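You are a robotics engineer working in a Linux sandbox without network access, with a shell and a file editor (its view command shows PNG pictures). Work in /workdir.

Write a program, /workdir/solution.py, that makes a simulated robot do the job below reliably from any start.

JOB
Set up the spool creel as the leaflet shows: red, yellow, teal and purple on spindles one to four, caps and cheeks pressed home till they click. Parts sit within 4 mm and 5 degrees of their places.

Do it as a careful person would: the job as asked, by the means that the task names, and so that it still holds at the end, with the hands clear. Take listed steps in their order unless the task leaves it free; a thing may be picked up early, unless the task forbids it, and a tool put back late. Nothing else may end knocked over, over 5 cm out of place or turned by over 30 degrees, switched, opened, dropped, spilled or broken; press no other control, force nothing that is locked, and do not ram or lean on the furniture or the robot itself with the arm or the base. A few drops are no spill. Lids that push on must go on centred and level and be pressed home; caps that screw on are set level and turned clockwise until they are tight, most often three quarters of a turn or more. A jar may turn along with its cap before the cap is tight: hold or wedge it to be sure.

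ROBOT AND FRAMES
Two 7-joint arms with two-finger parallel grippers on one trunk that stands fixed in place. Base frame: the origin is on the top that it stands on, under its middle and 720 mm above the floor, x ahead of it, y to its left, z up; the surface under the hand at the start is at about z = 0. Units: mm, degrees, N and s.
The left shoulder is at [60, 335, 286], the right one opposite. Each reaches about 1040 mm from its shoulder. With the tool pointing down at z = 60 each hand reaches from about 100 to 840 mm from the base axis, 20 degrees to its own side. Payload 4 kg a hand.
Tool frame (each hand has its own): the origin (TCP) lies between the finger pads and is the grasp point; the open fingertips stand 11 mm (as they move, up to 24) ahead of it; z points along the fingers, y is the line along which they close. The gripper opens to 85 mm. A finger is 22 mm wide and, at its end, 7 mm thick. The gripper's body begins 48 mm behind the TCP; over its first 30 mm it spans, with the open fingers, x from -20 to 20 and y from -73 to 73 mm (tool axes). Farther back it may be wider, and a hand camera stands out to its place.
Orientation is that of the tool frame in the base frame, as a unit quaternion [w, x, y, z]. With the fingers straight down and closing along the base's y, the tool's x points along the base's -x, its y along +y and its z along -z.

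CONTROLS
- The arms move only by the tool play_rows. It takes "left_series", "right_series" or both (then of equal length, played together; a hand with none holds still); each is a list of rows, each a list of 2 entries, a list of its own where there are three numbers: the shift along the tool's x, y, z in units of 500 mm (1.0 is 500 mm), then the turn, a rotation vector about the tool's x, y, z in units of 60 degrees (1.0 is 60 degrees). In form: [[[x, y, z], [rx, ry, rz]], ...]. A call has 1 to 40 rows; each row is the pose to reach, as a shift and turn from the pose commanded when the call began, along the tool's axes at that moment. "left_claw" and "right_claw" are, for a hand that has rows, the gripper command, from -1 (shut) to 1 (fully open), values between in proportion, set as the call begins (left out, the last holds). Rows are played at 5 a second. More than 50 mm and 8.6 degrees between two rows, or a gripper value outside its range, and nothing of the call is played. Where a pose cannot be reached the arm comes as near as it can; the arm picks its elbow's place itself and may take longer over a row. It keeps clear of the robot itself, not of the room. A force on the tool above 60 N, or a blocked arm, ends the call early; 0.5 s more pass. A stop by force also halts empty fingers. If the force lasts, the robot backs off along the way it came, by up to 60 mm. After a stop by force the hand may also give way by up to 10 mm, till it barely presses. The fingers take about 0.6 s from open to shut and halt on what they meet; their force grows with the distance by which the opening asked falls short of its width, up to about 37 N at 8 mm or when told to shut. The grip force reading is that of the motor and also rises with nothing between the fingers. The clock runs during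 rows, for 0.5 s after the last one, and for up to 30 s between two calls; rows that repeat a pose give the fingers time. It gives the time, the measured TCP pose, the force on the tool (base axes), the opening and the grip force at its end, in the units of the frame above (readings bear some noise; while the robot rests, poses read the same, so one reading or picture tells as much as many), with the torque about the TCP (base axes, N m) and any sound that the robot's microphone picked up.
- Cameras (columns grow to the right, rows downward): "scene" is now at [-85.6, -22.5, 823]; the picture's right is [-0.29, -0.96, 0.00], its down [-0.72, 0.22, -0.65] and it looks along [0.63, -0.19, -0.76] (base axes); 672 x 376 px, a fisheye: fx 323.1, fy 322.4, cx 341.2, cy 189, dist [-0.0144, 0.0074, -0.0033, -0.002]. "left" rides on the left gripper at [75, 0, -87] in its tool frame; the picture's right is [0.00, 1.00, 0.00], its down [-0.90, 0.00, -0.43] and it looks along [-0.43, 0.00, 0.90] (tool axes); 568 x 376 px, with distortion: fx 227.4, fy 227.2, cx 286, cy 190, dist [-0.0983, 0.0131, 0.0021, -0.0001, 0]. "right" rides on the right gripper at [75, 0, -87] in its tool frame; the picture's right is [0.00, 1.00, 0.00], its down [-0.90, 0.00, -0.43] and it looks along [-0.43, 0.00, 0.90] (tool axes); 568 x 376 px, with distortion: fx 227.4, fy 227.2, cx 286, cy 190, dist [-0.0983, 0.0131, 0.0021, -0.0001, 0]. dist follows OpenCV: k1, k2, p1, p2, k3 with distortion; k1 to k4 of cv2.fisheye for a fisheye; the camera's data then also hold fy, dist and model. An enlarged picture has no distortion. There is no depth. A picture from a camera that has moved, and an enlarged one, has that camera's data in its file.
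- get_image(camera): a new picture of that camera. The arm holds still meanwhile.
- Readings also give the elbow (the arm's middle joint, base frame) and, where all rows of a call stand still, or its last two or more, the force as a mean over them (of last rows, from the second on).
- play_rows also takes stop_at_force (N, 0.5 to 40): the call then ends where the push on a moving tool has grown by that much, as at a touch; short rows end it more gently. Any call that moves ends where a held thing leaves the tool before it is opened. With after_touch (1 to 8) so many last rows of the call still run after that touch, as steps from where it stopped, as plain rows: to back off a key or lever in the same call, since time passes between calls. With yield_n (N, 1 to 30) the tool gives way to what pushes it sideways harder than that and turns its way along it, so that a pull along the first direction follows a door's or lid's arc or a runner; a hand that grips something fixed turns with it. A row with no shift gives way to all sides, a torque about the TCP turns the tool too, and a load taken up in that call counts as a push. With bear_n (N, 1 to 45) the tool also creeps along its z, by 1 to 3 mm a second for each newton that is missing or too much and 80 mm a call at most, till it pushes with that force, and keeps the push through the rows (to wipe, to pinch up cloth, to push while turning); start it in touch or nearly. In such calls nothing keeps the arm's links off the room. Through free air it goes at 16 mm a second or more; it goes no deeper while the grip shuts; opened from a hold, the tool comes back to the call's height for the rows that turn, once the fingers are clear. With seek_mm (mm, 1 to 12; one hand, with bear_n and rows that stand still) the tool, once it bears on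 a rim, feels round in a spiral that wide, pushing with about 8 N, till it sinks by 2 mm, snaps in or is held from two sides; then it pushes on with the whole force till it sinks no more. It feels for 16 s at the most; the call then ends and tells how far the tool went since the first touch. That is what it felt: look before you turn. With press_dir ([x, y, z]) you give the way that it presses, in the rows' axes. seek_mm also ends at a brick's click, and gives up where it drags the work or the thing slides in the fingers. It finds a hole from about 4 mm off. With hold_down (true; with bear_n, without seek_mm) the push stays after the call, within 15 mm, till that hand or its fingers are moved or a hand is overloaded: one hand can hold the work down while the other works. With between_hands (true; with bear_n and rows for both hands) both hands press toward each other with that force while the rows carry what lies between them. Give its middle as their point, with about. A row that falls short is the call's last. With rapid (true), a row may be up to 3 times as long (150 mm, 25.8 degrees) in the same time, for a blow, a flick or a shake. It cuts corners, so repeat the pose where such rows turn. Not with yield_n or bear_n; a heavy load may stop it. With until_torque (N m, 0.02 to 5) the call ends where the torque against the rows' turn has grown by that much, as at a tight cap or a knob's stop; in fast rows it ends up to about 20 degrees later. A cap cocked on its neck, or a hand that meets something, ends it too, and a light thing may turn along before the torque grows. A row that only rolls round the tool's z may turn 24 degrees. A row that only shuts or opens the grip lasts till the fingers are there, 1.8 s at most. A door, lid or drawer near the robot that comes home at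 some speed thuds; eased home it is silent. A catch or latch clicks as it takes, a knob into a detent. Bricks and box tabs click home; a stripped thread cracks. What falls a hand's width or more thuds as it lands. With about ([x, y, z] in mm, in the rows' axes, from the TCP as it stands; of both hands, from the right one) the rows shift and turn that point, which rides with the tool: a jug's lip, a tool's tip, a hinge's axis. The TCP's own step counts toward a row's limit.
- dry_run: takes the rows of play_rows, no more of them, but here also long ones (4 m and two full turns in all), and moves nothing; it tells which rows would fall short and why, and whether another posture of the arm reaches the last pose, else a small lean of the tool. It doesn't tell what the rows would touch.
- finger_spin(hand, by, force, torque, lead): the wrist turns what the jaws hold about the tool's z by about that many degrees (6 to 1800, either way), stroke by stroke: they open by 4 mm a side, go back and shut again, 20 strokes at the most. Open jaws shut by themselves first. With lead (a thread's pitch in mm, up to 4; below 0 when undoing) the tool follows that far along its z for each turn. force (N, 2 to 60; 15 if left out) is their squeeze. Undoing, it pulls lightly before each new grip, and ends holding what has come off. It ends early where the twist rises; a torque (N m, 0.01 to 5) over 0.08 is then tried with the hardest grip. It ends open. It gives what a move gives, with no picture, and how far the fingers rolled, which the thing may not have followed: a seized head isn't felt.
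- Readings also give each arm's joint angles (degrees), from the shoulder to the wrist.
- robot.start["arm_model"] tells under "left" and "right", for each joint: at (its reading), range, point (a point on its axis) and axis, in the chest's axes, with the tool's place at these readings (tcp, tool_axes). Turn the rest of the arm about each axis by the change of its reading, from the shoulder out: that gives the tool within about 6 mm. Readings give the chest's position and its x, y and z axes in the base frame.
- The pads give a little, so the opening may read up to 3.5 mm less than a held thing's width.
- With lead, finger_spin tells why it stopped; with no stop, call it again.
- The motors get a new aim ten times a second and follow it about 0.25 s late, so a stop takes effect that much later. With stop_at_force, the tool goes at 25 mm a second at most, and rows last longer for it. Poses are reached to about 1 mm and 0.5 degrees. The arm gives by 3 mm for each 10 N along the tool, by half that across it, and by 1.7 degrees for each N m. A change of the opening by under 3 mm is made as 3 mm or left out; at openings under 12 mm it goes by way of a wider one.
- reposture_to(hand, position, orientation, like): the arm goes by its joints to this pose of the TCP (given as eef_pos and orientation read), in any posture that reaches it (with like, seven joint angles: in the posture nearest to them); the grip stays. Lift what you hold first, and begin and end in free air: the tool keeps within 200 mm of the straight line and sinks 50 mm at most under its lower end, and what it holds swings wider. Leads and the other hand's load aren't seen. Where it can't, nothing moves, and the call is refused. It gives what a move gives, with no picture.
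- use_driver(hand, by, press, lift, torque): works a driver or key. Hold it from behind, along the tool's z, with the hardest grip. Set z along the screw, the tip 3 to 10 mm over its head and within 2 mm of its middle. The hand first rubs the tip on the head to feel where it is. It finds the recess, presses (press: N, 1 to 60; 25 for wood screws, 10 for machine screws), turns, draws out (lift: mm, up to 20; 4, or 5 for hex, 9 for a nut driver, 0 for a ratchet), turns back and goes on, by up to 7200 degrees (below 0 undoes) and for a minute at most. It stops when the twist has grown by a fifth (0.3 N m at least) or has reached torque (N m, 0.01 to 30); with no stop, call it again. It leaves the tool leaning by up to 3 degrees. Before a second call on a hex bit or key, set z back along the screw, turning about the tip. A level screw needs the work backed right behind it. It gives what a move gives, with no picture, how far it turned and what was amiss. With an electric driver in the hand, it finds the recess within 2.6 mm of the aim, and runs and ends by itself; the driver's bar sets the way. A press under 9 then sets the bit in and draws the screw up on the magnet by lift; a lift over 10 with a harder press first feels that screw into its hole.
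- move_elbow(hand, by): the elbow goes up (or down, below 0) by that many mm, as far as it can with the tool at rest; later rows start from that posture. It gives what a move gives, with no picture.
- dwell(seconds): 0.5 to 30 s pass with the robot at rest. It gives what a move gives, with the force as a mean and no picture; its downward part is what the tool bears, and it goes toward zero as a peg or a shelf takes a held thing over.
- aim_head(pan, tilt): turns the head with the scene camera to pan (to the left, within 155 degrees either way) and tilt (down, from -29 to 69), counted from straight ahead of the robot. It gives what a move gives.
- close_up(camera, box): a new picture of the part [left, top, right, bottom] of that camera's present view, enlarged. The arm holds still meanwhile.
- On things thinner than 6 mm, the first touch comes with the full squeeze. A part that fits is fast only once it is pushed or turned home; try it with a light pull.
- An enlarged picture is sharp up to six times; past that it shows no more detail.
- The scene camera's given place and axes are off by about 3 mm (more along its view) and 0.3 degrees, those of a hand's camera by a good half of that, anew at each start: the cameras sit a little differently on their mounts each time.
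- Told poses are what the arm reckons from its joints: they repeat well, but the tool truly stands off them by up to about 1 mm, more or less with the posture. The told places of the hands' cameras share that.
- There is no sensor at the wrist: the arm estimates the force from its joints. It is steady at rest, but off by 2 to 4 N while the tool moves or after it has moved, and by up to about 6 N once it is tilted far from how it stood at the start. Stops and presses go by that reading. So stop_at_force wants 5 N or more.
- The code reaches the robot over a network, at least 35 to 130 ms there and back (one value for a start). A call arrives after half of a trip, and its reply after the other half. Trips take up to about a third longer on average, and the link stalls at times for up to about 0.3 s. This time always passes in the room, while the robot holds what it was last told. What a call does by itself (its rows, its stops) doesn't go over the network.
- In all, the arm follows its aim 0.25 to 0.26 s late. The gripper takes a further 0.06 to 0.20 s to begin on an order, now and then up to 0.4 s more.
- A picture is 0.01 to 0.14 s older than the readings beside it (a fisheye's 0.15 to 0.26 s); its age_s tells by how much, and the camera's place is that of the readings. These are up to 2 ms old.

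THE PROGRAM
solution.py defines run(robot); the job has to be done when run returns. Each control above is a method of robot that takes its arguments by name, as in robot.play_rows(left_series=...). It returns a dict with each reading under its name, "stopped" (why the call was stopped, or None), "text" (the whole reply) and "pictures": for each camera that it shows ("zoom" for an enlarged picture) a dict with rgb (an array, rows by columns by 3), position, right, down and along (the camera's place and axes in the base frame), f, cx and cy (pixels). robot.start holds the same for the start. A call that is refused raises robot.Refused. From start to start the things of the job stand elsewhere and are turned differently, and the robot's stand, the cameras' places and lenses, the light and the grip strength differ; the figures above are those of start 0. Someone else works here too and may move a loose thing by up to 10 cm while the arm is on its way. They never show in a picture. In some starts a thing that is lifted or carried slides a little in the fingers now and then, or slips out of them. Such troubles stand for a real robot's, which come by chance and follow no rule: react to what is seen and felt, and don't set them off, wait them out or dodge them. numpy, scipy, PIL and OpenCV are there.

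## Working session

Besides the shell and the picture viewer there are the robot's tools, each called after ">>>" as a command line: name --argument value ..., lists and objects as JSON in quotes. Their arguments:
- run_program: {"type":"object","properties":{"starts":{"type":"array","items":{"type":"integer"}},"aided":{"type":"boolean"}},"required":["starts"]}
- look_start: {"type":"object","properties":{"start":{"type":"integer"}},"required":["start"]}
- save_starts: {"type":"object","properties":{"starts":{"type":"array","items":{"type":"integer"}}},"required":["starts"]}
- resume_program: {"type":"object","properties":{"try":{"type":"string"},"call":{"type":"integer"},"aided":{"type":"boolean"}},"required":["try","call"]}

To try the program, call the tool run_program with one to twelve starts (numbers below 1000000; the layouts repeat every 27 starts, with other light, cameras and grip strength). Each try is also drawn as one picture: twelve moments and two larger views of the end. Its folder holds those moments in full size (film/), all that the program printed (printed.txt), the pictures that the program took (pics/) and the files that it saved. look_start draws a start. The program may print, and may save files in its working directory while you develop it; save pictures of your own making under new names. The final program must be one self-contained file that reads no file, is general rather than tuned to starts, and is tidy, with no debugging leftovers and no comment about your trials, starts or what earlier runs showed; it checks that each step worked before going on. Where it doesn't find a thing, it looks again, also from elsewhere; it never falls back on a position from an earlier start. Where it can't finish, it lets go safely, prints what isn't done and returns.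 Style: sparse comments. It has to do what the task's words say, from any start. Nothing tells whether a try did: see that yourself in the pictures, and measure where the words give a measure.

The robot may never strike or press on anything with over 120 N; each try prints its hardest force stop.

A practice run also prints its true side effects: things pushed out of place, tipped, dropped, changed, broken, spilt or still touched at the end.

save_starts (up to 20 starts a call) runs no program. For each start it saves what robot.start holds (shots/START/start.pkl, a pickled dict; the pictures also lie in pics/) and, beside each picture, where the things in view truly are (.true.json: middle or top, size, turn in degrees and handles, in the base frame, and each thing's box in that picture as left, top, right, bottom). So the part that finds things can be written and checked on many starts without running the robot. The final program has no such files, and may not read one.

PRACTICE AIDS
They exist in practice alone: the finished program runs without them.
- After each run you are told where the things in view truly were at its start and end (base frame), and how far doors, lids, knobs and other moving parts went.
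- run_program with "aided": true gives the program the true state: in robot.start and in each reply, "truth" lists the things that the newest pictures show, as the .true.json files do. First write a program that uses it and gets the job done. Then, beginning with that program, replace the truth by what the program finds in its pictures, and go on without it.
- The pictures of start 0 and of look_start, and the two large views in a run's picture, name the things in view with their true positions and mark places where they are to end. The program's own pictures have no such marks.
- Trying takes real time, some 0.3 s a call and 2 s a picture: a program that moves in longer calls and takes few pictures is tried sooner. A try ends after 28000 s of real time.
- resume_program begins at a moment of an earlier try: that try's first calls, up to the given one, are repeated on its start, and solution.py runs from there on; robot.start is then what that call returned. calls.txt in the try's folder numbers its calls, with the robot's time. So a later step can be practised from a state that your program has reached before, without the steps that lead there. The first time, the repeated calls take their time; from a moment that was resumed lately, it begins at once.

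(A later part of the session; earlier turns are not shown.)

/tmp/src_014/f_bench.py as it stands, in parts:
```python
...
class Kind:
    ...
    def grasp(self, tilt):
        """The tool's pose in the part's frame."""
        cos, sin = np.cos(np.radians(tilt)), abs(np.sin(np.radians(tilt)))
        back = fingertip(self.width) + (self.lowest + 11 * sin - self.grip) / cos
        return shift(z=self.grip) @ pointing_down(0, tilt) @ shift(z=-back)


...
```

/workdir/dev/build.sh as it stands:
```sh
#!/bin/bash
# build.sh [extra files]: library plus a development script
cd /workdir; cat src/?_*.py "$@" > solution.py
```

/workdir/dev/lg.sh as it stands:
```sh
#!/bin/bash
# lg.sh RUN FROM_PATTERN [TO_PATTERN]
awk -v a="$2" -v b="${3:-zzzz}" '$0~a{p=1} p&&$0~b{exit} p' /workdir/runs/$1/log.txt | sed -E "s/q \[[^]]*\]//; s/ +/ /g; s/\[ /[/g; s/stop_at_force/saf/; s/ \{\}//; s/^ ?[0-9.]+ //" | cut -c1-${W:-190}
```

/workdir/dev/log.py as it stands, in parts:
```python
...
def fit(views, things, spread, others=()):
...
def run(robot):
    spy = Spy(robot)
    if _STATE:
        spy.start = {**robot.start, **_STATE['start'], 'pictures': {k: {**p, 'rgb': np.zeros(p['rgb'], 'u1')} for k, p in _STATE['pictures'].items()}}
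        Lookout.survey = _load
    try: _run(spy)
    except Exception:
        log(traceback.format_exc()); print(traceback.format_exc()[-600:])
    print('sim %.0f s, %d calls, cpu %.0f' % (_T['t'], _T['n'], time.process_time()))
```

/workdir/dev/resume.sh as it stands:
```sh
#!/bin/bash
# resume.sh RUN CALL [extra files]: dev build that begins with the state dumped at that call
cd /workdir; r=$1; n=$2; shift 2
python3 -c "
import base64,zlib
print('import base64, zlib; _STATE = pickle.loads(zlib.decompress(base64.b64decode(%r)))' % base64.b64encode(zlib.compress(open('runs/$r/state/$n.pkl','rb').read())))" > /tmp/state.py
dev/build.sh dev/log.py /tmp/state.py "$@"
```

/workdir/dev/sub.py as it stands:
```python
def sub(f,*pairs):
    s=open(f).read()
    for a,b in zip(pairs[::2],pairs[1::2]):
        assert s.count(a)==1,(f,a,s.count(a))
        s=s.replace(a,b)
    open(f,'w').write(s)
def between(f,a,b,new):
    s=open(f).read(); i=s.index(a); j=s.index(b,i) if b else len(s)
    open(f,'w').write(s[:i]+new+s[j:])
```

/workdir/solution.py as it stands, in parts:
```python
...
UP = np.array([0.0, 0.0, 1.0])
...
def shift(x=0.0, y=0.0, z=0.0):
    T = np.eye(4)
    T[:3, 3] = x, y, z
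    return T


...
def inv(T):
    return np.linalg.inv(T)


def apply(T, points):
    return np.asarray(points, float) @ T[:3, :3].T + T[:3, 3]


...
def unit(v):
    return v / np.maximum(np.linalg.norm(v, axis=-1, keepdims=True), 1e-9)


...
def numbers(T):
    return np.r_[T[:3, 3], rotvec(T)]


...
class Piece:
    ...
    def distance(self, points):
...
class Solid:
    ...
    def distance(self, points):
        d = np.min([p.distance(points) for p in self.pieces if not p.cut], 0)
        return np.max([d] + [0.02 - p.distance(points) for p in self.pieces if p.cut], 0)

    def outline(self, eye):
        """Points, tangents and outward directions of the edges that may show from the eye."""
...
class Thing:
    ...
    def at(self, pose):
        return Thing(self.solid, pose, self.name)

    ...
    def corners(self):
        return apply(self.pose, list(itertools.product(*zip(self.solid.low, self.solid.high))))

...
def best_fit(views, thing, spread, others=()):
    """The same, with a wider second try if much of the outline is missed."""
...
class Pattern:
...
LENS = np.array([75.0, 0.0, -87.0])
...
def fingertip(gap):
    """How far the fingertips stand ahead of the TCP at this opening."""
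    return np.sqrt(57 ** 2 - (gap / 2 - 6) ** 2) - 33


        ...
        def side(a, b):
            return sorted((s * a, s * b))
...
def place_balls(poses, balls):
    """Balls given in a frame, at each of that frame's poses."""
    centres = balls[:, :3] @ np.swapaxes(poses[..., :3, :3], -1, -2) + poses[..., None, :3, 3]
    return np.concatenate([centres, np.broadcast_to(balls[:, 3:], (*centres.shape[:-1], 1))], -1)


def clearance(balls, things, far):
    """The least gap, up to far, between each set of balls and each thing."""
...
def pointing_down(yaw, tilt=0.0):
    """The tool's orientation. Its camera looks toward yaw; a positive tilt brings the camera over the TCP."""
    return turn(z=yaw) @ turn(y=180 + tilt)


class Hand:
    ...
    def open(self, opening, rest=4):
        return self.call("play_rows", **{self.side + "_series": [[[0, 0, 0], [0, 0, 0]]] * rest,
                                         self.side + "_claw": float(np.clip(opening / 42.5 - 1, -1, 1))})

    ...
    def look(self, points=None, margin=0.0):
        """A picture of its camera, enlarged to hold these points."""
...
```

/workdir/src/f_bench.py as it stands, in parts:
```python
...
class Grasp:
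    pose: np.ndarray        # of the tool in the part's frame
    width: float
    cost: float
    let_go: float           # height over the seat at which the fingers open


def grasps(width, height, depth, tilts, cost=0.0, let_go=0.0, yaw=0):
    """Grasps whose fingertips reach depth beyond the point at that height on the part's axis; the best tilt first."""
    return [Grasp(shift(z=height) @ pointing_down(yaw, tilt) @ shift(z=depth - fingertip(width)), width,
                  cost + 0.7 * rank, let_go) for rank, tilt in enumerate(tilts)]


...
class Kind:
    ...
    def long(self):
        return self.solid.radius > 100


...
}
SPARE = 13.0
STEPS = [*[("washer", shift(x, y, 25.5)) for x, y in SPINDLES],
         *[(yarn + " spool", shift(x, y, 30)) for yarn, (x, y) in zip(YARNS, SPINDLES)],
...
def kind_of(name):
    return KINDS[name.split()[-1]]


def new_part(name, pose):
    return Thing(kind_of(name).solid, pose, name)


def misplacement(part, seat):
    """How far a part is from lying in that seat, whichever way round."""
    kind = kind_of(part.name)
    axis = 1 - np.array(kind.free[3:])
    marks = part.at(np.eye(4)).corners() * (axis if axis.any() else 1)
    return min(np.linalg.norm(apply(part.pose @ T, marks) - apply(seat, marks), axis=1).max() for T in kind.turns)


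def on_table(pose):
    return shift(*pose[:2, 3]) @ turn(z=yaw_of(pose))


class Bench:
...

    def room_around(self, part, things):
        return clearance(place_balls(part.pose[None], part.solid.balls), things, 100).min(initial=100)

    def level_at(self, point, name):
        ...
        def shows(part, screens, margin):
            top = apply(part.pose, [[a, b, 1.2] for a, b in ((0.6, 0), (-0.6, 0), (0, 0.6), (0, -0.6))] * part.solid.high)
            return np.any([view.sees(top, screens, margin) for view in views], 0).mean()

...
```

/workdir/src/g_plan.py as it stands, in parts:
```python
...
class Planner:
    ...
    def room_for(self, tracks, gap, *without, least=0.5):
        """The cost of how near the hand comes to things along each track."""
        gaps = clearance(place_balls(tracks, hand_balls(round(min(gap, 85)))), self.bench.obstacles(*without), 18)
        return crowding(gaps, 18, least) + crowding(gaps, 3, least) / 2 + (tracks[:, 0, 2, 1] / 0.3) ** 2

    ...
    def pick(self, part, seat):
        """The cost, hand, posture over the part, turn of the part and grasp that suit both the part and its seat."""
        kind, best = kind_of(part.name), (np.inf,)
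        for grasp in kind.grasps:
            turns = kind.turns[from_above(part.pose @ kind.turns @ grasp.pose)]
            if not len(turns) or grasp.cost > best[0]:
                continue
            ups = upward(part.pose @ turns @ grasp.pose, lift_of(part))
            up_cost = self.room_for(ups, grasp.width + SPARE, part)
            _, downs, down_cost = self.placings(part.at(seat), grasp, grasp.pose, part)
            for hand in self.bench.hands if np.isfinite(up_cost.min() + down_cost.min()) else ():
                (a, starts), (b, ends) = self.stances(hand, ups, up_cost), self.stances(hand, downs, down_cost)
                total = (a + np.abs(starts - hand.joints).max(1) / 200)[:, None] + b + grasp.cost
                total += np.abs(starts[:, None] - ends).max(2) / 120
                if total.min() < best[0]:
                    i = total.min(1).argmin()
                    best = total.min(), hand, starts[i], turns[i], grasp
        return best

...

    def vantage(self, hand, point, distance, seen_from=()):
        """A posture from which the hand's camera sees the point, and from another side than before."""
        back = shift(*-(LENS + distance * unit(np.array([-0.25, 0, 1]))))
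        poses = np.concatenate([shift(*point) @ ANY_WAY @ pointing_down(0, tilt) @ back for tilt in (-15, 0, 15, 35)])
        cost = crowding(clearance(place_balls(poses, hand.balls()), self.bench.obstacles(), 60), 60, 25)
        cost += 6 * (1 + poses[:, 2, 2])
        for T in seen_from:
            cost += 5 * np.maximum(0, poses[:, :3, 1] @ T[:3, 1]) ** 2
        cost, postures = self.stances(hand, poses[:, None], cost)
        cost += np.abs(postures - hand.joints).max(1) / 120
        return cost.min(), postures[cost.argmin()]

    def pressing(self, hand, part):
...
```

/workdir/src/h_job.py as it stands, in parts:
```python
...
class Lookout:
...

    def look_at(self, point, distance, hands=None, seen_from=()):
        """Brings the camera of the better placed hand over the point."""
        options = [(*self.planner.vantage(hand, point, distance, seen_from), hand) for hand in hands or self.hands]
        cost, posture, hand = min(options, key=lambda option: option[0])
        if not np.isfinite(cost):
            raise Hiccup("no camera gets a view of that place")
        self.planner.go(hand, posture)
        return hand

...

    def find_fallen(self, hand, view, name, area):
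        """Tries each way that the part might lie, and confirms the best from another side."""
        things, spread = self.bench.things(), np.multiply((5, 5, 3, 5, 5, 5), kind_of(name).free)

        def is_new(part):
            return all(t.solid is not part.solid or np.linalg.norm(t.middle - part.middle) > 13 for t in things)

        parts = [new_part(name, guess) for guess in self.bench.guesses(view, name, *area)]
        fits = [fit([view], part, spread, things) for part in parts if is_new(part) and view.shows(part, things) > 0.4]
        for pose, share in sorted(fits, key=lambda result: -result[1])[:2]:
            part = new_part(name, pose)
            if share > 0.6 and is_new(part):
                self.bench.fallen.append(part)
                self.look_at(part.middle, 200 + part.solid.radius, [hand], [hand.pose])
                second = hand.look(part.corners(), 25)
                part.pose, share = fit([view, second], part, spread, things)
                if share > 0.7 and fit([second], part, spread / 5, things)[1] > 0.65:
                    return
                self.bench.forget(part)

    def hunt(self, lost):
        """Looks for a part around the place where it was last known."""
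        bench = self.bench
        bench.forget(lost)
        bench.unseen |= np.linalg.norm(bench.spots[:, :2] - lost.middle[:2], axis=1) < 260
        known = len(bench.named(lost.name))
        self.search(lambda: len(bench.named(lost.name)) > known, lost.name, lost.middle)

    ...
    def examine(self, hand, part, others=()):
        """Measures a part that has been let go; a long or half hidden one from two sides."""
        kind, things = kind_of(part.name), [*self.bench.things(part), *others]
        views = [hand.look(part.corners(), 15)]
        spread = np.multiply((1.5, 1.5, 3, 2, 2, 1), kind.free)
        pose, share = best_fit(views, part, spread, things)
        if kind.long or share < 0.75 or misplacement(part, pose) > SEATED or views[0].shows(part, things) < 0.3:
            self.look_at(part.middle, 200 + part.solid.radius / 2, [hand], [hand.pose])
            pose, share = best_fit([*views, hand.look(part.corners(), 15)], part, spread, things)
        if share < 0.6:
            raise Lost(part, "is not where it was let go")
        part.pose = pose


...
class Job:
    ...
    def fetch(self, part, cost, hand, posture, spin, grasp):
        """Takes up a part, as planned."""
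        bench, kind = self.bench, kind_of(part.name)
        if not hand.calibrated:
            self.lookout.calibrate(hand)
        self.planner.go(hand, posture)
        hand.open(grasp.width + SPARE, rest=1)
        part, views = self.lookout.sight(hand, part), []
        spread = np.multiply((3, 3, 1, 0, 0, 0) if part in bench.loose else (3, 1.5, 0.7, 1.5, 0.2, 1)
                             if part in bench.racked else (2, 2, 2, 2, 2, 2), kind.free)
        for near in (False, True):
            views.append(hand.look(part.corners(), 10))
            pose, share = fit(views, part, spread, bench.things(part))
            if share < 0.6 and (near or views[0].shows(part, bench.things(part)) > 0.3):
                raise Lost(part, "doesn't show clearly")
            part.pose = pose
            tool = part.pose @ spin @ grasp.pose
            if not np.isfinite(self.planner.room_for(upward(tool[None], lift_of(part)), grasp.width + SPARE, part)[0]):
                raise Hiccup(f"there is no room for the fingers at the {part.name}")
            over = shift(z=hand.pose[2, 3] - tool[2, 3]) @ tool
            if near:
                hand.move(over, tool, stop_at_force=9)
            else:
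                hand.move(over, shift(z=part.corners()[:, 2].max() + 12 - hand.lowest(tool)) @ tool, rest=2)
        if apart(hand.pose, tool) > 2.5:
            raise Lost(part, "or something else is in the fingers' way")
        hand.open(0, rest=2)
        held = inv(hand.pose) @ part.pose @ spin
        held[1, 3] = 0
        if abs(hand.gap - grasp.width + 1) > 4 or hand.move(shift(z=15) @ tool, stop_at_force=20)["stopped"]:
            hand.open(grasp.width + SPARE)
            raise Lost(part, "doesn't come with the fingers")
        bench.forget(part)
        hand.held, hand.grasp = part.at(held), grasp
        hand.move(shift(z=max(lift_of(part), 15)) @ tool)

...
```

>>> resume_program --try "014_start3" --call 414 --aided true

```text
start 3: the program ran to its end; ended at 733 s after 18 calls; force stops 0; side effects: cr bar0 is still touched; picture: runs/017_start3/film.png
truly, at the start (base frame, mm): creel base middle [338.0, 94.0, 58.0], turned -90.0 degrees; felt brake washer middle [244.0, 462.0, 19.0], turned -90.0 degrees; red yarn spool middle [179.0, 242.0, 35.0], turned 104.0 degrees; felt brake washer middle [298.0, 462.0, 19.0], turned -90.0 degrees; yellow yarn spool middle [264.0, 338.0, 35.0], turned 65.0 degrees; felt brake washer middle [352.0, 462.0, 19.0], turned -90.0 degrees; teal yarn spool middle [171.0, 117.0, 35.0], turned -57.0 degrees; felt brake washer middle [406.0, 462.0, 19.0], turned -90.0 degrees; purple yarn spool middle [262.0, 611.0, 35.0], turned -137.0 degrees; tension bar middle [271.0, -238.0, 21.0], turned -76.0 degrees; tension bar middle [284.0, -291.0, 21.0], turned -76.0 degrees; reed middle [297.0, -345.0, 47.0], turned 14.0 degrees; stop cap middle [338.0, 300.0, 10.0], turned -146.0 degrees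; stop cap middle [369.0, 369.0, 10.0], turned -12.0 degrees; stop cap middle [362.0, 609.0, 10.0], turned -31.0 degrees; stop cap middle [586.0, 420.0, 10.0], turned 137.0 degrees
truly, at the end (base frame, mm): creel base middle [338.0, 94.0, 58.0], turned -90.0 degrees; red yarn spool middle [385.0, 200.0, 65.0], turned 60.0 degrees; yellow yarn spool middle [385.0, 130.0, 65.0], turned 95.0 degrees; teal yarn spool middle [384.0, 59.0, 65.0], turned -103.0 degrees; purple yarn spool middle [385.0, -11.0, 65.0], turned 118.0 degrees; tension bar middle [291.0, 81.0, 149.0], turned 1.0 degrees; tension bar middle [284.0, -291.0, 21.0], turned -76.0 degrees; reed middle [298.0, 92.0, 68.0], turned 90.0 degrees; stop cap middle [386.0, -11.0, 113.0], turned 154.0 degrees; stop cap middle [385.0, 59.0, 113.0], turned -41.0 degrees; stop cap middle [385.0, 129.0, 113.0], turned -30.0 degrees; stop cap middle [384.0, 199.0, 113.0], turned 78.0 degrees; slotted cheek middle [297.0, 194.0, 47.0], turned -89.0 degrees; slotted cheek middle [299.0, -6.0, 47.0], turned -89.0 degrees; leaflet middle [602.0, 59.0, 133.0], turned -86.0 degrees; gate parts rest middle [277.0, -263.0, 15.0], turned -76.0 degrees
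 g
    try: r = f(self, *a, **k)
             ~^^^^^^^^^^^^^^^
  File "solution.py", line 1516, in attempt
    self.insert(hand, self.aim(hand, seat))
                      ~~~~~~~~^^^^^^^^^^^^
  File "solution.py", line 1634, in g
    try: r = f(self, *a, **k)
             ~^^^^^^^^^^^^^^^
  File "solution.py", line 1426, in aim
    pose, _ = self.lookout.find_again(hand, "base", (4, 4, 0.7, 0.1, 0.1, 1), ["cheek"] * kind.long)
                                                                              ~~~~~~~~~~^~~~~~~~~~~
TypeError: can't multiply sequence by non-int of type 'numpy.bool'

sim 733 s, 432 calls, cpu 2
```

```bash
cd /workdir && sed -i 's/return self.solid.radius > 100/return bool(self.solid.radius > 100)/' src/f_bench.py && sed -i 's/print(traceback.format_exc()\[-600:\])/print(traceback.format_exc()[-300:])/' dev/log.py && dev/resume.sh 014_start3 414 && cat runs/017_start3/log.txt | head -30 | cut -c1-200
```

```text
   0.0 #414 STEP bar 
   0.0 #414 STUDY_RACK
 696.3 #415    repo r travel 0 {} [ 278.1 -206.3  247.2] q [  43    4    0  117   11   70 -138] F [-0.6  3.3  0.3] gap 13.9 0.0  
 696.3 #416   fit 1 fitted studied rack share 0.79 moved [-3.22 -0.9   0.21 -0.04 -0.05 -0.45] at [ 275.97 -264.38    0.21] 13.5 err 
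 696.3 #417   fit 2 fitted studied rack share 0.83 moved [ 0.88 -0.43  0.45  0.03  0.02  1.42] at [ 275.92 -264.49    0.45] -166.6 err 
 696.3 #417 TAKE bar 
 696.3 #417 pick 0.3s (np.float64(24.6), 'left', [70.0, 47.0, 0.0, 61.0, -0.0, 72.0, 97.0], 'spin', 0, 'tilt', 0, 'w', 9.5)
 696.3 #417 FETCH bar  left   
 704.2 #418    repo r swing 0 {} [ 479.9 -194.8  574.4] q [ 22 -10   0  83   6  63 -24] F [-1.5  0.8 -1.2] gap 13.9 0.1  
 710.7 #419    repo r swing 0 {} [ 319.7 -328.6 1005.8] q [  2 -25   0  50   2  55  89] F [ 2.8  3.7 -1.8] gap 13.9 0.0  
 713.8 #420    repo l swing 0 {} [555.6 -19.  624.7] q [33 11 -2 55  1 64 93] F [-3.2  1.4 -1.1] gap 26.1 0.1  
 716.2 #421    repo l swing 0 {} [ 268.6 -239.3  163.9] q [70 47  0 62  0 71 97] F [-0.8 -0.5  2.1] gap 26.1 0.1  
 718.2 #422    play l fetch 1 {'left_claw': -0.47} [ 268.7 -240.1  164.2] q [70 47  0 61  0 72 97] F [-0.8 -0.6  1.6] gap 22.8 0.0  
 718.2 #423   fit 3 fetch bar share 0.93 moved [ 0.02  1.54 -0.68  0.    0.05  0.25] at [ 269.68 -238.08   20.32] 13.7 err [-1.32 -0.08 -0.68]
 720.6 #424    play l fetch 8 {} [ 269.5 -238.    64.7] q [70 53  1 68 -1 59 97] F [-0.9 -0.7  1.8] gap 22.8 0.1  
 720.6 #425   fit 4 fetch bar share 0.94 moved [ 0.25 -0.09 -0.47  0.   -0.03  0.02] at [ 269.94 -238.11   19.85] 13.8 err [-1.06 -0.11 -1.15]
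 723.0 #426    play l fetch 4 {'stop_at_force': 9} [ 270.6 -238.2   37.6] q [70 56  0 69  0 56 97] F [-1.7 -1.1  3.7] gap 22.8 0.0  
 724.4 #427    play l fetch 2 {'left_claw': -1.0} [ 270.6 -238.1   37.5] q [70 56  0 69  0 56 97] F [-1.9 -1.   3.5] gap 9.6 26.8  
 725.7 #428    play l fetch 2 {'stop_at_force': 20} [ 269.6 -237.7   53.2] q [70 54  0 69  0 57 97] F [-2.9  0.1  0. ] gap 9.6 26.8  
 727.7 #429    play l fetch 7 {} [ 269.6 -238.1  164.9] q [70 47  1 62 -1 71 97] F [-0.1 -0.6 -0.2] gap 9.6 26.2  
 727.7 #429 AIM left 
 730.2 #430    repo l travel 0 {} [315.9 -78.1 214. ] q [ 46  29 -15  86   5  66  63] F [-0.6 -0.8 -0.8] gap 9.6 27.0  
 732.7 #431    repo l travel 0 {} [290.3  81.  165.8] q [ 23  18 -30 117  12  48  30] F [ 0.5 -1.9 -1.1] gap 9.6 27.4  
 732.7 #432   fit 5 check_load* bar share 0.95 moved [-0.42  0.41 -0.2  -0.   -0.74  0.02] at [289.8   79.92 147.95] 90.5 err [-1.2  -1.08 -1.05]
 732.7 #432 Traceback (most recent call last):
  File "solution.py", line 1680, in run
    try: _run(spy)
         ~~~~^^^^^
  File "solution.py", line 1571, in run
    job.step(*job.bench.remaining()[0])
```

>>> resume_program --try "014_start3" --call 414 --aided true

```text
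start 3: the program ran to its end; ended at 881 s after 84 calls; force stops 0; side effects: none; picture: runs/018_start3/film.png
truly, at the start (base frame, mm): creel base middle [338.0, 94.0, 58.0], turned -90.0 degrees; felt brake washer middle [244.0, 462.0, 19.0], turned -90.0 degrees; red yarn spool middle [179.0, 242.0, 35.0], turned 104.0 degrees; felt brake washer middle [298.0, 462.0, 19.0], turned -90.0 degrees; yellow yarn spool middle [264.0, 338.0, 35.0], turned 65.0 degrees; felt brake washer middle [352.0, 462.0, 19.0], turned -90.0 degrees; teal yarn spool middle [171.0, 117.0, 35.0], turned -57.0 degrees; felt brake washer middle [406.0, 462.0, 19.0], turned -90.0 degrees; purple yarn spool middle [262.0, 611.0, 35.0], turned -137.0 degrees; tension bar middle [271.0, -238.0, 21.0], turned -76.0 degrees; tension bar middle [284.0, -291.0, 21.0], turned -76.0 degrees; reed middle [297.0, -345.0, 47.0], turned 14.0 degrees; stop cap middle [338.0, 300.0, 10.0], turned -146.0 degrees; stop cap middle [369.0, 369.0, 10.0], turned -12.0 degrees; stop cap middle [362.0, 609.0, 10.0], turned -31.0 degrees; stop cap middle [586.0, 420.0, 10.0], turned 137.0 degrees
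truly, at the end (base frame, mm): creel base middle [338.0, 94.0, 58.0], turned -90.0 degrees; red yarn spool middle [385.0, 200.0, 65.0], turned 60.0 degrees; yellow yarn spool middle [385.0, 130.0, 65.0], turned 95.0 degrees; teal yarn spool middle [384.0, 59.0, 65.0], turned -103.0 degrees; purple yarn spool middle [385.0, -11.0, 65.0], turned 118.0 degrees; tension bar middle [277.0, 93.0, 66.0], turned 0.0 degrees; tension bar middle [319.0, 95.0, 66.0], turned 0.0 degrees; reed middle [298.0, 95.0, 68.0], turned 90.0 degrees; stop cap middle [386.0, -11.0, 113.0], turned 154.0 degrees; stop cap middle [385.0, 59.0, 113.0], turned -41.0 degrees; stop cap middle [385.0, 129.0, 113.0], turned -30.0 degrees; stop cap middle [384.0, 199.0, 113.0], turned 78.0 degrees; slotted cheek middle [297.0, 194.0, 47.0], turned -89.0 degrees; slotted cheek middle [299.0, -6.0, 47.0], turned -89.0 degrees
The creel is set up.
sim 881 s, 498 calls, cpu 21
```

```bash
cd /workdir && W=170 dev/lg.sh 018_start3 "AIM" | grep -v "repo "
```

```text
#429 AIM left 
#431 fit 5 check_load* bar share 0.96 moved [-0.29 0.41 -0.35 0. -0.92 -0.04] at [289.78 80.22 147.98] 90.7 err [-1.22 -0.78 -1.02]
#432 fit 6 fitted base share 0.91 moved [-0.68 -0.62 0.12 -0.01 0.02 -0.1 ] at [336.12 93.55 0.12] -89.5 err [-1.87 -0.46 -0.08]
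#432 INSERT left 
#433 play l insert 6 [317.1 94.1 113.7] F [-0.9 -1.5 -1.4] gap 9.6 26.4 
#434 play l settle 3 [317.7 93.9 111.4] F [0.2 -1.6 -1.2] gap 9.6 27.1 
#435 play l insert 3 {'saf': 8} [318.5 94. 88.7] F [2.9 -0.1 2.4] gap 9.6 26.8 
#435 insert 0.0s height 4.3
#436 play l let_go 3 {'left_claw': -0.71} [319.7 94.1 88.5] F [3. -0.8 -0.3] gap 11.6 0.0 
#437 play l rise 5 [316.7 93.6 161.5] F [-1.7 -1.2 -0.4] gap 11.9 0.0 
#437 EXAMINE left bar
#438 fit 7 examine* bar share 0.91 moved [-0.47 0.54 -1.21 -0. 0.95 0.15] at [317.66 93.85 64.29] -89.3 err [-1.34 -1.15 -1.71]
#440 fit 8 examine* bar share 0.92 moved [-1.32 0.6 -0.42 0. -0.58 0.12] at [317.71 94.7 65.08] -89.4 err [-1.29 -0.3 -0.92]
#440 examine 0.4s off 2.1 bar
#440 attempt 2.8s ok
#440 STEP bar 
#440 TAKE bar 
#440 pick 0.2s (np.float64(16.7), 'left', [63.0, 49.0, 0.0, 59.0, -12.0, 75.0, 107.0], 'spin', 180, 'tilt', 12, 'w', 9.5)
#440 FETCH bar left 
#443 play l fetch 1 {'left_claw': -0.47} [271.7 -235.1 163.7] F [-1.2 -0.6 -0.5] gap 22.1 0.3 
#444 fit 9 fetch bar share 0.93 moved [0.13 2.39 -0.53 -0. -0.03 0.3 ] at [269.61 -238.2 20.47] -166.3 err [-1.39 -0.2 -0.53]
#445 play l fetch 8 [272.6 -237.4 66.4] F [-0.9 -0.7 2.7] gap 22.1 0.0 
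#446 fit 10 fetch bar share 0.94 moved [0.1 0.04 -0.41 0. -0.01 0.01] at [269.52 -238.26 20.06] -166.3 err [-1.48 -0.26 -0.94]
#447 play l fetch 4 {'saf': 9} [273.3 -237.5 37.5] F [-1.6 -2.9 1.9] gap 22.1 0.2 
#448 play l fetch 2 {'left_claw': -1.0} [272.8 -237.5 37.5] F [-1.8 -3.1 1.7] gap 9.6 26.5 
#449 play l fetch 2 {'saf': 20} [273.6 -237.5 52.9] F [-1.3 -2.9 1. ] gap 9.6 27.0 
#450 play l fetch 7 [273.5 -237.1 164.2] F [0.8 0.2 -3.1] gap 9.6 26.9 
#450 AIM left 
#452 fit 11 check_load* bar share 0.90 moved [1.2 -0.21 -0.27 -0. -0.01 0.25] at [293.42 111.68 148.17] -89.3 err [-0.58 -0.32 -0.83]
#453 fit 12 fitted base share 0.82 moved [0.02 1.38 -0.32 0. 0.03 0.05] at [337.5 93.54 -0.32] -89.4 err [-0.5 -0.49 -0.52]
#453 INSERT left 
#454 play l insert 6 [267.9 91.2 110.6] F [-3.2 -0.8 -1.1] gap 9.6 26.7 
#455 play l settle 3 [269.2 90.1 108.6] F [-3.1 -0.1 -1. ] gap 9.6 26.7 
#456 play l settle 3 [268.2 91.2 107.7] F [-3.1 -0.6 -1.5] gap 9.6 26.4 
#457 play l settle 3 [268.3 91.2 107.2] F [-3.3 -0.4 -2.1] gap 9.6 26.9 
#458 play l insert 3 {'saf': 8} [268.2 90.7 84.2] F [-0.4 -0.6 -0.2] gap 9.6 27.1 
#458 insert 0.0s height 3.3
#459 play l let_go 3 {'left_claw': -0.71} [268.2 90.6 84.3] F [-2.6 -0.6 1.1] gap 11.9 0.1 
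#460 play l rise 6 [267.9 90.9 166.8] F [-2.5 0.4 -1.1] gap 11.9 0.1 
#460 EXAMINE left bar
#461 fit 13 examine* bar share 0.95 moved [0.22 0.02 0.31 -0. 0.32 -0.15] at [276.52 92.7 65.81] -89.6 err [-0.48 -0.3 -0.19]
#463 fit 14 examine* bar share 0.95 moved [-0.1 -0.69 1.05 0. -0.75 -0.51] at [275.82 93.02 66.55] -89.9 err [-1.18 0.02 0.55]
#463 examine 0.4s off 3.1 bar
#463 !! attempt Hiccup the bar doesn't sit in its place
#463 RECOVER 
#463 TAKE bar 
#463 pick 0.0s none
#463 pick 0.0s none
#463 pick 0.0s none
#463 !! take Lost the bar lies where the fingers can't take it
#463 RECOVER 
#463 HUNT bar
#468 take_stock 0.2s cap0.23@34,28,0 cap0.27@263,210,0 cap0.37@282,227,0 cap0.47@265,81,0
#468 FIND_FALLEN right bar 
#468 fit 15 find_fallen bar share 0.99 moved [-3.92 -2.18 1.05 0. -1.75 1.06] at [285.51 83.88 33.35] 91.1 err [8.51 -9.12 -32.65]
#468 fit 16 find_fallen bar share 0.98 moved [-10.02 -1.58 2.32 -0. 1.47 0.13] at [284.91 107.76 34.62] 90.1 err [7.91 14.76 -31.38]
#468 fit 17 find_fallen bar share 0.86 moved [3.78 -2.19 1.14 -0.01 -3.12 1.39] at [285.52 76.59 33.44] 91.4 err [8.52 -16.41 -32.56]
#468 fit 18 find_fallen bar share 0.85 moved [-2.99 -2.07 -0. 0. 4.03 -0.59] at [285.4 126.02 32.3 ] 89.4 err [8.4 33.02 -33.7 ]
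#468 fit 19 find_fallen bar share 0.71 moved [-0.68 -1.57 1.29 -0. -1.02 0.81] at [284.9 139.58 33.59] 90.8 err [7.9 46.58 -32.41]
#468 fit 20 find_fallen bar share 0.75 moved [-3.56 -2.84 -0.37 0.02 -3.63 1.63] at [286.17 58.01 31.93] 91.6 err [9.17 -34.99 -34.07]
#468 fit 21 find_fallen bar share 0.34 moved [-2.64 2.52 1.04 0.14 6.65 3.88] at [272.34 -237.68 22.04] -162.7 err [-4.66 -330.68 -43.96]
#468 fit 22 find_fallen bar share 0.93 moved [0.76 -0.45 0.73 -0. -0.34 -0.09] at [276.06 92.16 66.23] -89.5 err [-0.94 -0.84 0.23]
#470 fit 23 find_fallen bar share 0.84 moved [2.29 8.05 8.09 0.01 -0.38 -0.39] at [277.42 85.77 41.5 ] 90.7 err [0.42 -7.23 -24.5 ]
#470 fit 24 find_fallen bar share 0.98 moved [0.19 0.09 -0.02 -0. -0.29 -0.05] at [277.33 85.96 41.49] 90.6 err [0.33 -7.04 -24.51]
#470 TAKE bar 
#470 pick 0.1s none
#470 pick 0.0s none
#470 pick 0.0s none
#470 !! take Lost the bar lies where the fingers can't take it
#470 RECOVER 
#470 HUNT bar
#475 take_stock 0.3s cap0.23@34,28,0 cap0.27@263,210,0 cap0.37@282,227,0 cap0.47@265,81,0
#475 FIND_FALLEN left bar 
#475 fit 25 find_fallen bar share 0.94 moved [8. -1.78 0.88 0. 0.91 0.66] at [272.08 91.46 33.18] 90.7 err [-4.92 -1.54 -32.82]
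#475 fit 26 find_fallen bar share 0.58 moved [-13.26 -1.18 3.96 0. -2.73 0.51] at [318.31 57.08 36.26] 90.5 err [-0.69 -37.92 -29.74]
#475 fit 27 find_fallen bar share 0.98 moved [1.7 -1.74 1.11 -0.02 1.11 0.7 ] at [272.04 100.14 33.41] 90.7 err [-4.96 7.14 -32.59]
#475 fit 28 find_fallen bar share 0.95 moved [0.28 -1.45 0.23 0. 3.24 -0.31] at [275.05 92.63 65.73] -89.7 err [-1.95 -0.37 -0.27]
#477 fit 29 find_fallen bar share 0.76 moved [2.87 5.24 -2.64 0. -2.06 -0.59] at [266.76 102.9 30.71] 90.1 err [-10.24 9.9 -35.29]
#477 fit 30 find_fallen bar share 0.94 moved [-0.11 -0.09 0.2 0. -0.13 -0.04] at [266.85 102.79 30.91] 90.1 err [-10.15 9.79 -35.09]
#477 TAKE bar 
#477 pick 0.1s none
#477 pick 0.0s none
#477 pick 0.0s none
#477 !! take Lost the bar lies where the fingers can't take it
#477 RECOVER 
#477 HUNT bar
#479 take_stock 0.2s cap0.23@34,28,0 cap0.27@263,210,0 cap0.37@282,227,0 cap0.47@265,81,0
#479 FIND_FALLEN left bar 
#479 fit 31 find_fallen bar share 0.88 moved [-5.58 -0.5 0.55 -0. 0.23 0.11] at [272.42 97.68 32.85] 90.1 err [-4.58 4.68 -33.15]
#479 fit 32 find_fallen bar share 0.96 moved [0.98 -0.54 0.6 0. -1.86 -0.07] at [272.46 91.12 32.9 ] 89.9 err [-4.54 -1.88 -33.1 ]
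#479 fit 33 find_fallen bar share 0.74 moved [8.44 -0.45 1.7 -0. 0.78 0.25] at [272.37 122.94 34. ] 90.3 err [-4.63 29.94 -32. ]
#479 fit 34 find_fallen bar share 0.88 moved [0.79 -0.54 0.55 -0. 1.94 0.36] at [272.46 68.45 32.85] 90.4 err [-4.54 -24.55 -33.15]
#479 fit 35 find_fallen bar share 0.82 moved [4.49 -0.54 0.26 0. -5.54 -0.27] at [272.46 60.92 32.56] 89.7 err [-4.54 -32.08 -33.44]
#479 fit 36 find_fallen bar share 0.95 moved [0.98 -1.41 -0.18 0. 2.28 -0.59] at [275.1 91.93 65.32] -90.0 err [-1.9 -1.07 -0.68]
#481 fit 37 find_fallen bar share 0.96 moved [2.64 -0.69 17.73 -0. -4.86 -0.71] at [273.15 93.19 50.71] 89.2 err [-3.85 0.19 -15.29]
#481 fit 38 find_fallen bar share 0.95 moved [0.12 0.27 -0.16 0. 0.09 0.05] at [272.89 93.33 50.56] 89.3 err [-4.11 0.33 -15.44]
#481 TAKE bar 
#481 pick 0.2s (np.float64(21.1), 'right', [60.0, 27.0, -30.0, 111.0, 55.0, 52.0, -36.0], 'spin', 180, 'tilt', 0, 'w', 9.5)
#481 FETCH bar right 
#486 play r fetch 1 {'right_claw': -0.47} [262.1 86.1 178.3] F [-0.1 1.9 -0.1] gap 22.8 0.1 
#487 fit 39 fetch bar share 0.95 moved [0.41 -6.95 2.33 -0.01 2.72 2.33] at [280.11 93.22 53.06] 91.6 err [3.11 0.22 -12.94]
#487 !! fetch Hiccup there is no room for the fingers at the bar
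#487 RECOVER 
#487 TAKE bar 
#487 pick 0.1s none
#487 pick 0.0s none
#487 pick 0.0s none
#487 !! take Lost the bar lies where the fingers can't take it
#487 RECOVER 
#487 HUNT bar
#489 take_stock 0.2s cap0.23@34,28,0 cap0.27@263,210,0 cap0.37@282,227,0 cap0.47@265,81,0
#489 FIND_FALLEN right bar 
#489 fit 40 find_fallen bar share 0.85 moved [0.26 -1.14 0.22 0. 8.24 1.06] at [311.45 129.05 32.52] 92.1 err [-7.55 34.05 -33.48]
#489 fit 41 find_fallen bar share 0.35 moved [-10.88 -1.16 -0.04 0. 0.26 0.45] at [279.5 -232.19 20.96] -166.1 err [2.5 -325.19 -45.04]
#489 fit 42 find_fallen bar share 0.96 moved [3. -0.94 0.74 -0. 3.16 -0.96] at [275.59 89.91 66.24] -90.4 err [-1.41 -3.09 0.24]
#491 fit 43 find_fallen bar share 0.95 moved [-1.51 0.26 0.58 -0. -3.37 1.09] at [275.86 91.39 66.91] -89.3 err [-1.14 -1.61 0.91]
#491 fit 44 find_fallen bar share 0.95 moved [0.13 0.03 0.02 0. -0.24 -0.02] at [275.9 91.26 66.94] -89.3 err [-1.1 -1.74 0.94]
#492 EXAMINE right bar
#493 fit 45 examine* bar share 0.93 moved [-0.04 0.13 -1.01 0. 0.24 -0.05] at [275.99 91.43 65.9 ] -89.3 err [-1.01 -1.57 -0.1 ]
#495 fit 46 examine* bar share 0.93 moved [-0.09 0.25 -1.42 0. 0.22 -0.21] at [276.11 91.48 65.49] -89.5 err [-0.89 -1.52 -0.51]
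#495 examine 0.5s off 1.5 bar
#495 attempt 0.5s ok
#495 WITHDRAW
```

```bash
cd /workdir && cat > /tmp/ed.py <<'EOF'
from sub import *
between('src/f_bench.py','def misplacement','def on_table','''def misplacement(part, seat):
    """How far a part is from lying in that seat, whichever way round: the larger of its mm and its degrees."""
    kind, middle = kind_of(part.name), shift(*part.solid.middle)
    offs = [numbers(inv(seat @ middle) @ part.pose @ T @ middle) * kind.free for T in kind.turns]
    return np.linalg.norm(np.reshape(offs, (-1, 2, 3)), axis=2).max(1).min()


''')
sub('src/f_bench.py','''    width: float
    cost: float
''','''    width: float
    opening: float          # of the fingers as they come down
    cost: float
''',
'''    return [Grasp(shift(z=height) @ pointing_down(yaw, tilt) @ shift(z=depth - fingertip(width)), width,
                  cost + 0.7 * rank, let_go) for rank, tilt in enumerate(tilts)]''',
'''    return [Grasp(shift(z=height) @ pointing_down(yaw, tilt) @ shift(z=depth - fingertip(width)), width, width + spare,
                  cost + 0.7 * rank + extra, let_go) for spare, extra in ((13, 0), (5, 25)) for rank, tilt in enumerate(tilts)]''',
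'SPARE = 13.0\n','',
'''    def room_around(self, part, things):
        return clearance(place_balls(part.pose[None], part.solid.balls), things, 100).min(initial=100)
''','''    def has_room_for(self, part):
        """Whether nothing else is known to be where this part would be."""
        edges = apply(part.pose, part.solid.outline(1e3 * UP)[0])
        return all(t.distance(edges).min() > -3 and (t.solid is not part.solid or np.linalg.norm(t.middle - part.middle) > 13)
                   for t in self.things(part, self.fixtures["rack"]) + self.room[:1])
''')
sub('src/g_plan.py','''        for grasp in kind.grasps:
''','''        for grasp in sorted(kind.grasps, key=lambda grasp: grasp.cost):
''','self.room_for(ups, grasp.width + SPARE, part)','self.room_for(ups, grasp.opening, part)',
'''distance, seen_from=()):
        """A posture from which the hand's camera sees the point, and from another side than before."""''',
'''distance, seen_from=(), line=None):
        """A posture from which the hand's camera sees the point, and from another side than before; for a thing that
        lies along a line, from the other side of that line."""''',
'''            cost += 5 * np.maximum(0, poses[:, :3, 1] @ T[:3, 1]) ** 2
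''','''            cost += 5 * np.maximum(0, poses[:, :3, 1] @ T[:3, 1]) ** 2
            if line is not None:
                parallax = np.cross(unit(poses[:, :3] @ [*LENS, 1] - point), unit(apply(T, LENS) - point)) @ line
                cost += 25 * np.exp(-(parallax / 0.35) ** 2)
''')
sub('src/h_job.py','hand.open(grasp.width + SPARE, rest=1)','hand.open(grasp.opening, rest=1)',
'grasp.width + SPARE, part)[0]','grasp.opening, part)[0]','hand.open(grasp.width + SPARE)','hand.open(grasp.opening)',
'hands=None, seen_from=()):','hands=None, seen_from=(), line=None):',
'self.planner.vantage(hand, point, distance, seen_from), hand)','self.planner.vantage(hand, point, distance, seen_from, line), hand)',
'''            self.look_at(part.middle, 200 + part.solid.radius / 2, [hand], [hand.pose])
            pose, share = best_fit([*views, hand.look(part.corners(), 15)], part, spread, things)''',
'''            pose, share = best_fit([*views, self.second_view(hand, part)], part, spread, things)''')
between('src/h_job.py','    def find_fallen','    def hunt','''    def second_view(self, hand, part):
        line = part.pose[:3, 0] if kind_of(part.name).long else hand.pose[:3, 1]
        self.look_at(part.middle, 200 + part.solid.radius / 2, [hand], [hand.pose], line)
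        return hand.look(part.corners(), 30)

    def find_fallen(self, hand, view, name, area):
        """Tries each way that the part might lie, and confirms the best ones from another side."""
        bench, things = self.bench, self.bench.things()
        spread = np.multiply((5, 5, 3, 5, 5, 5), kind_of(name).free)

        def ranked(views, parts, least):
            fits = [(part, *fit(views, part, spread, things)) for part in parts]
            return [part.at(pose) for part, pose, share in sorted(fits, key=lambda result: -result[2])
                    if share > least and bench.has_room_for(part.at(pose))]

        guesses = [new_part(name, guess) for guess in bench.guesses(view, name, *area)]
        likely = ranked([view], [part for part in guesses if view.shows(part, things) > 0.3], 0.6)
        for _ in range(2):
            if not likely:
                return
            second = self.second_view(hand, likely[0])
            shown = [part for part in likely if second.shows(part, things) > 0.3]
            for part in ranked([view, second], shown[:8], 0.7):
                if fit([second], part, spread / 10, things)[1] > 0.65:
                    return bench.fallen.append(part)
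            likely = [part for part in likely[1:] if part not in shown]

''')
EOF
PYTHONPATH=dev python3 /tmp/ed.py; dev/build.sh dev/log.py && python3 -c "import solution"; rm -f log.txt; grep -n SPARE solution.py
```

```text
(no output)
```

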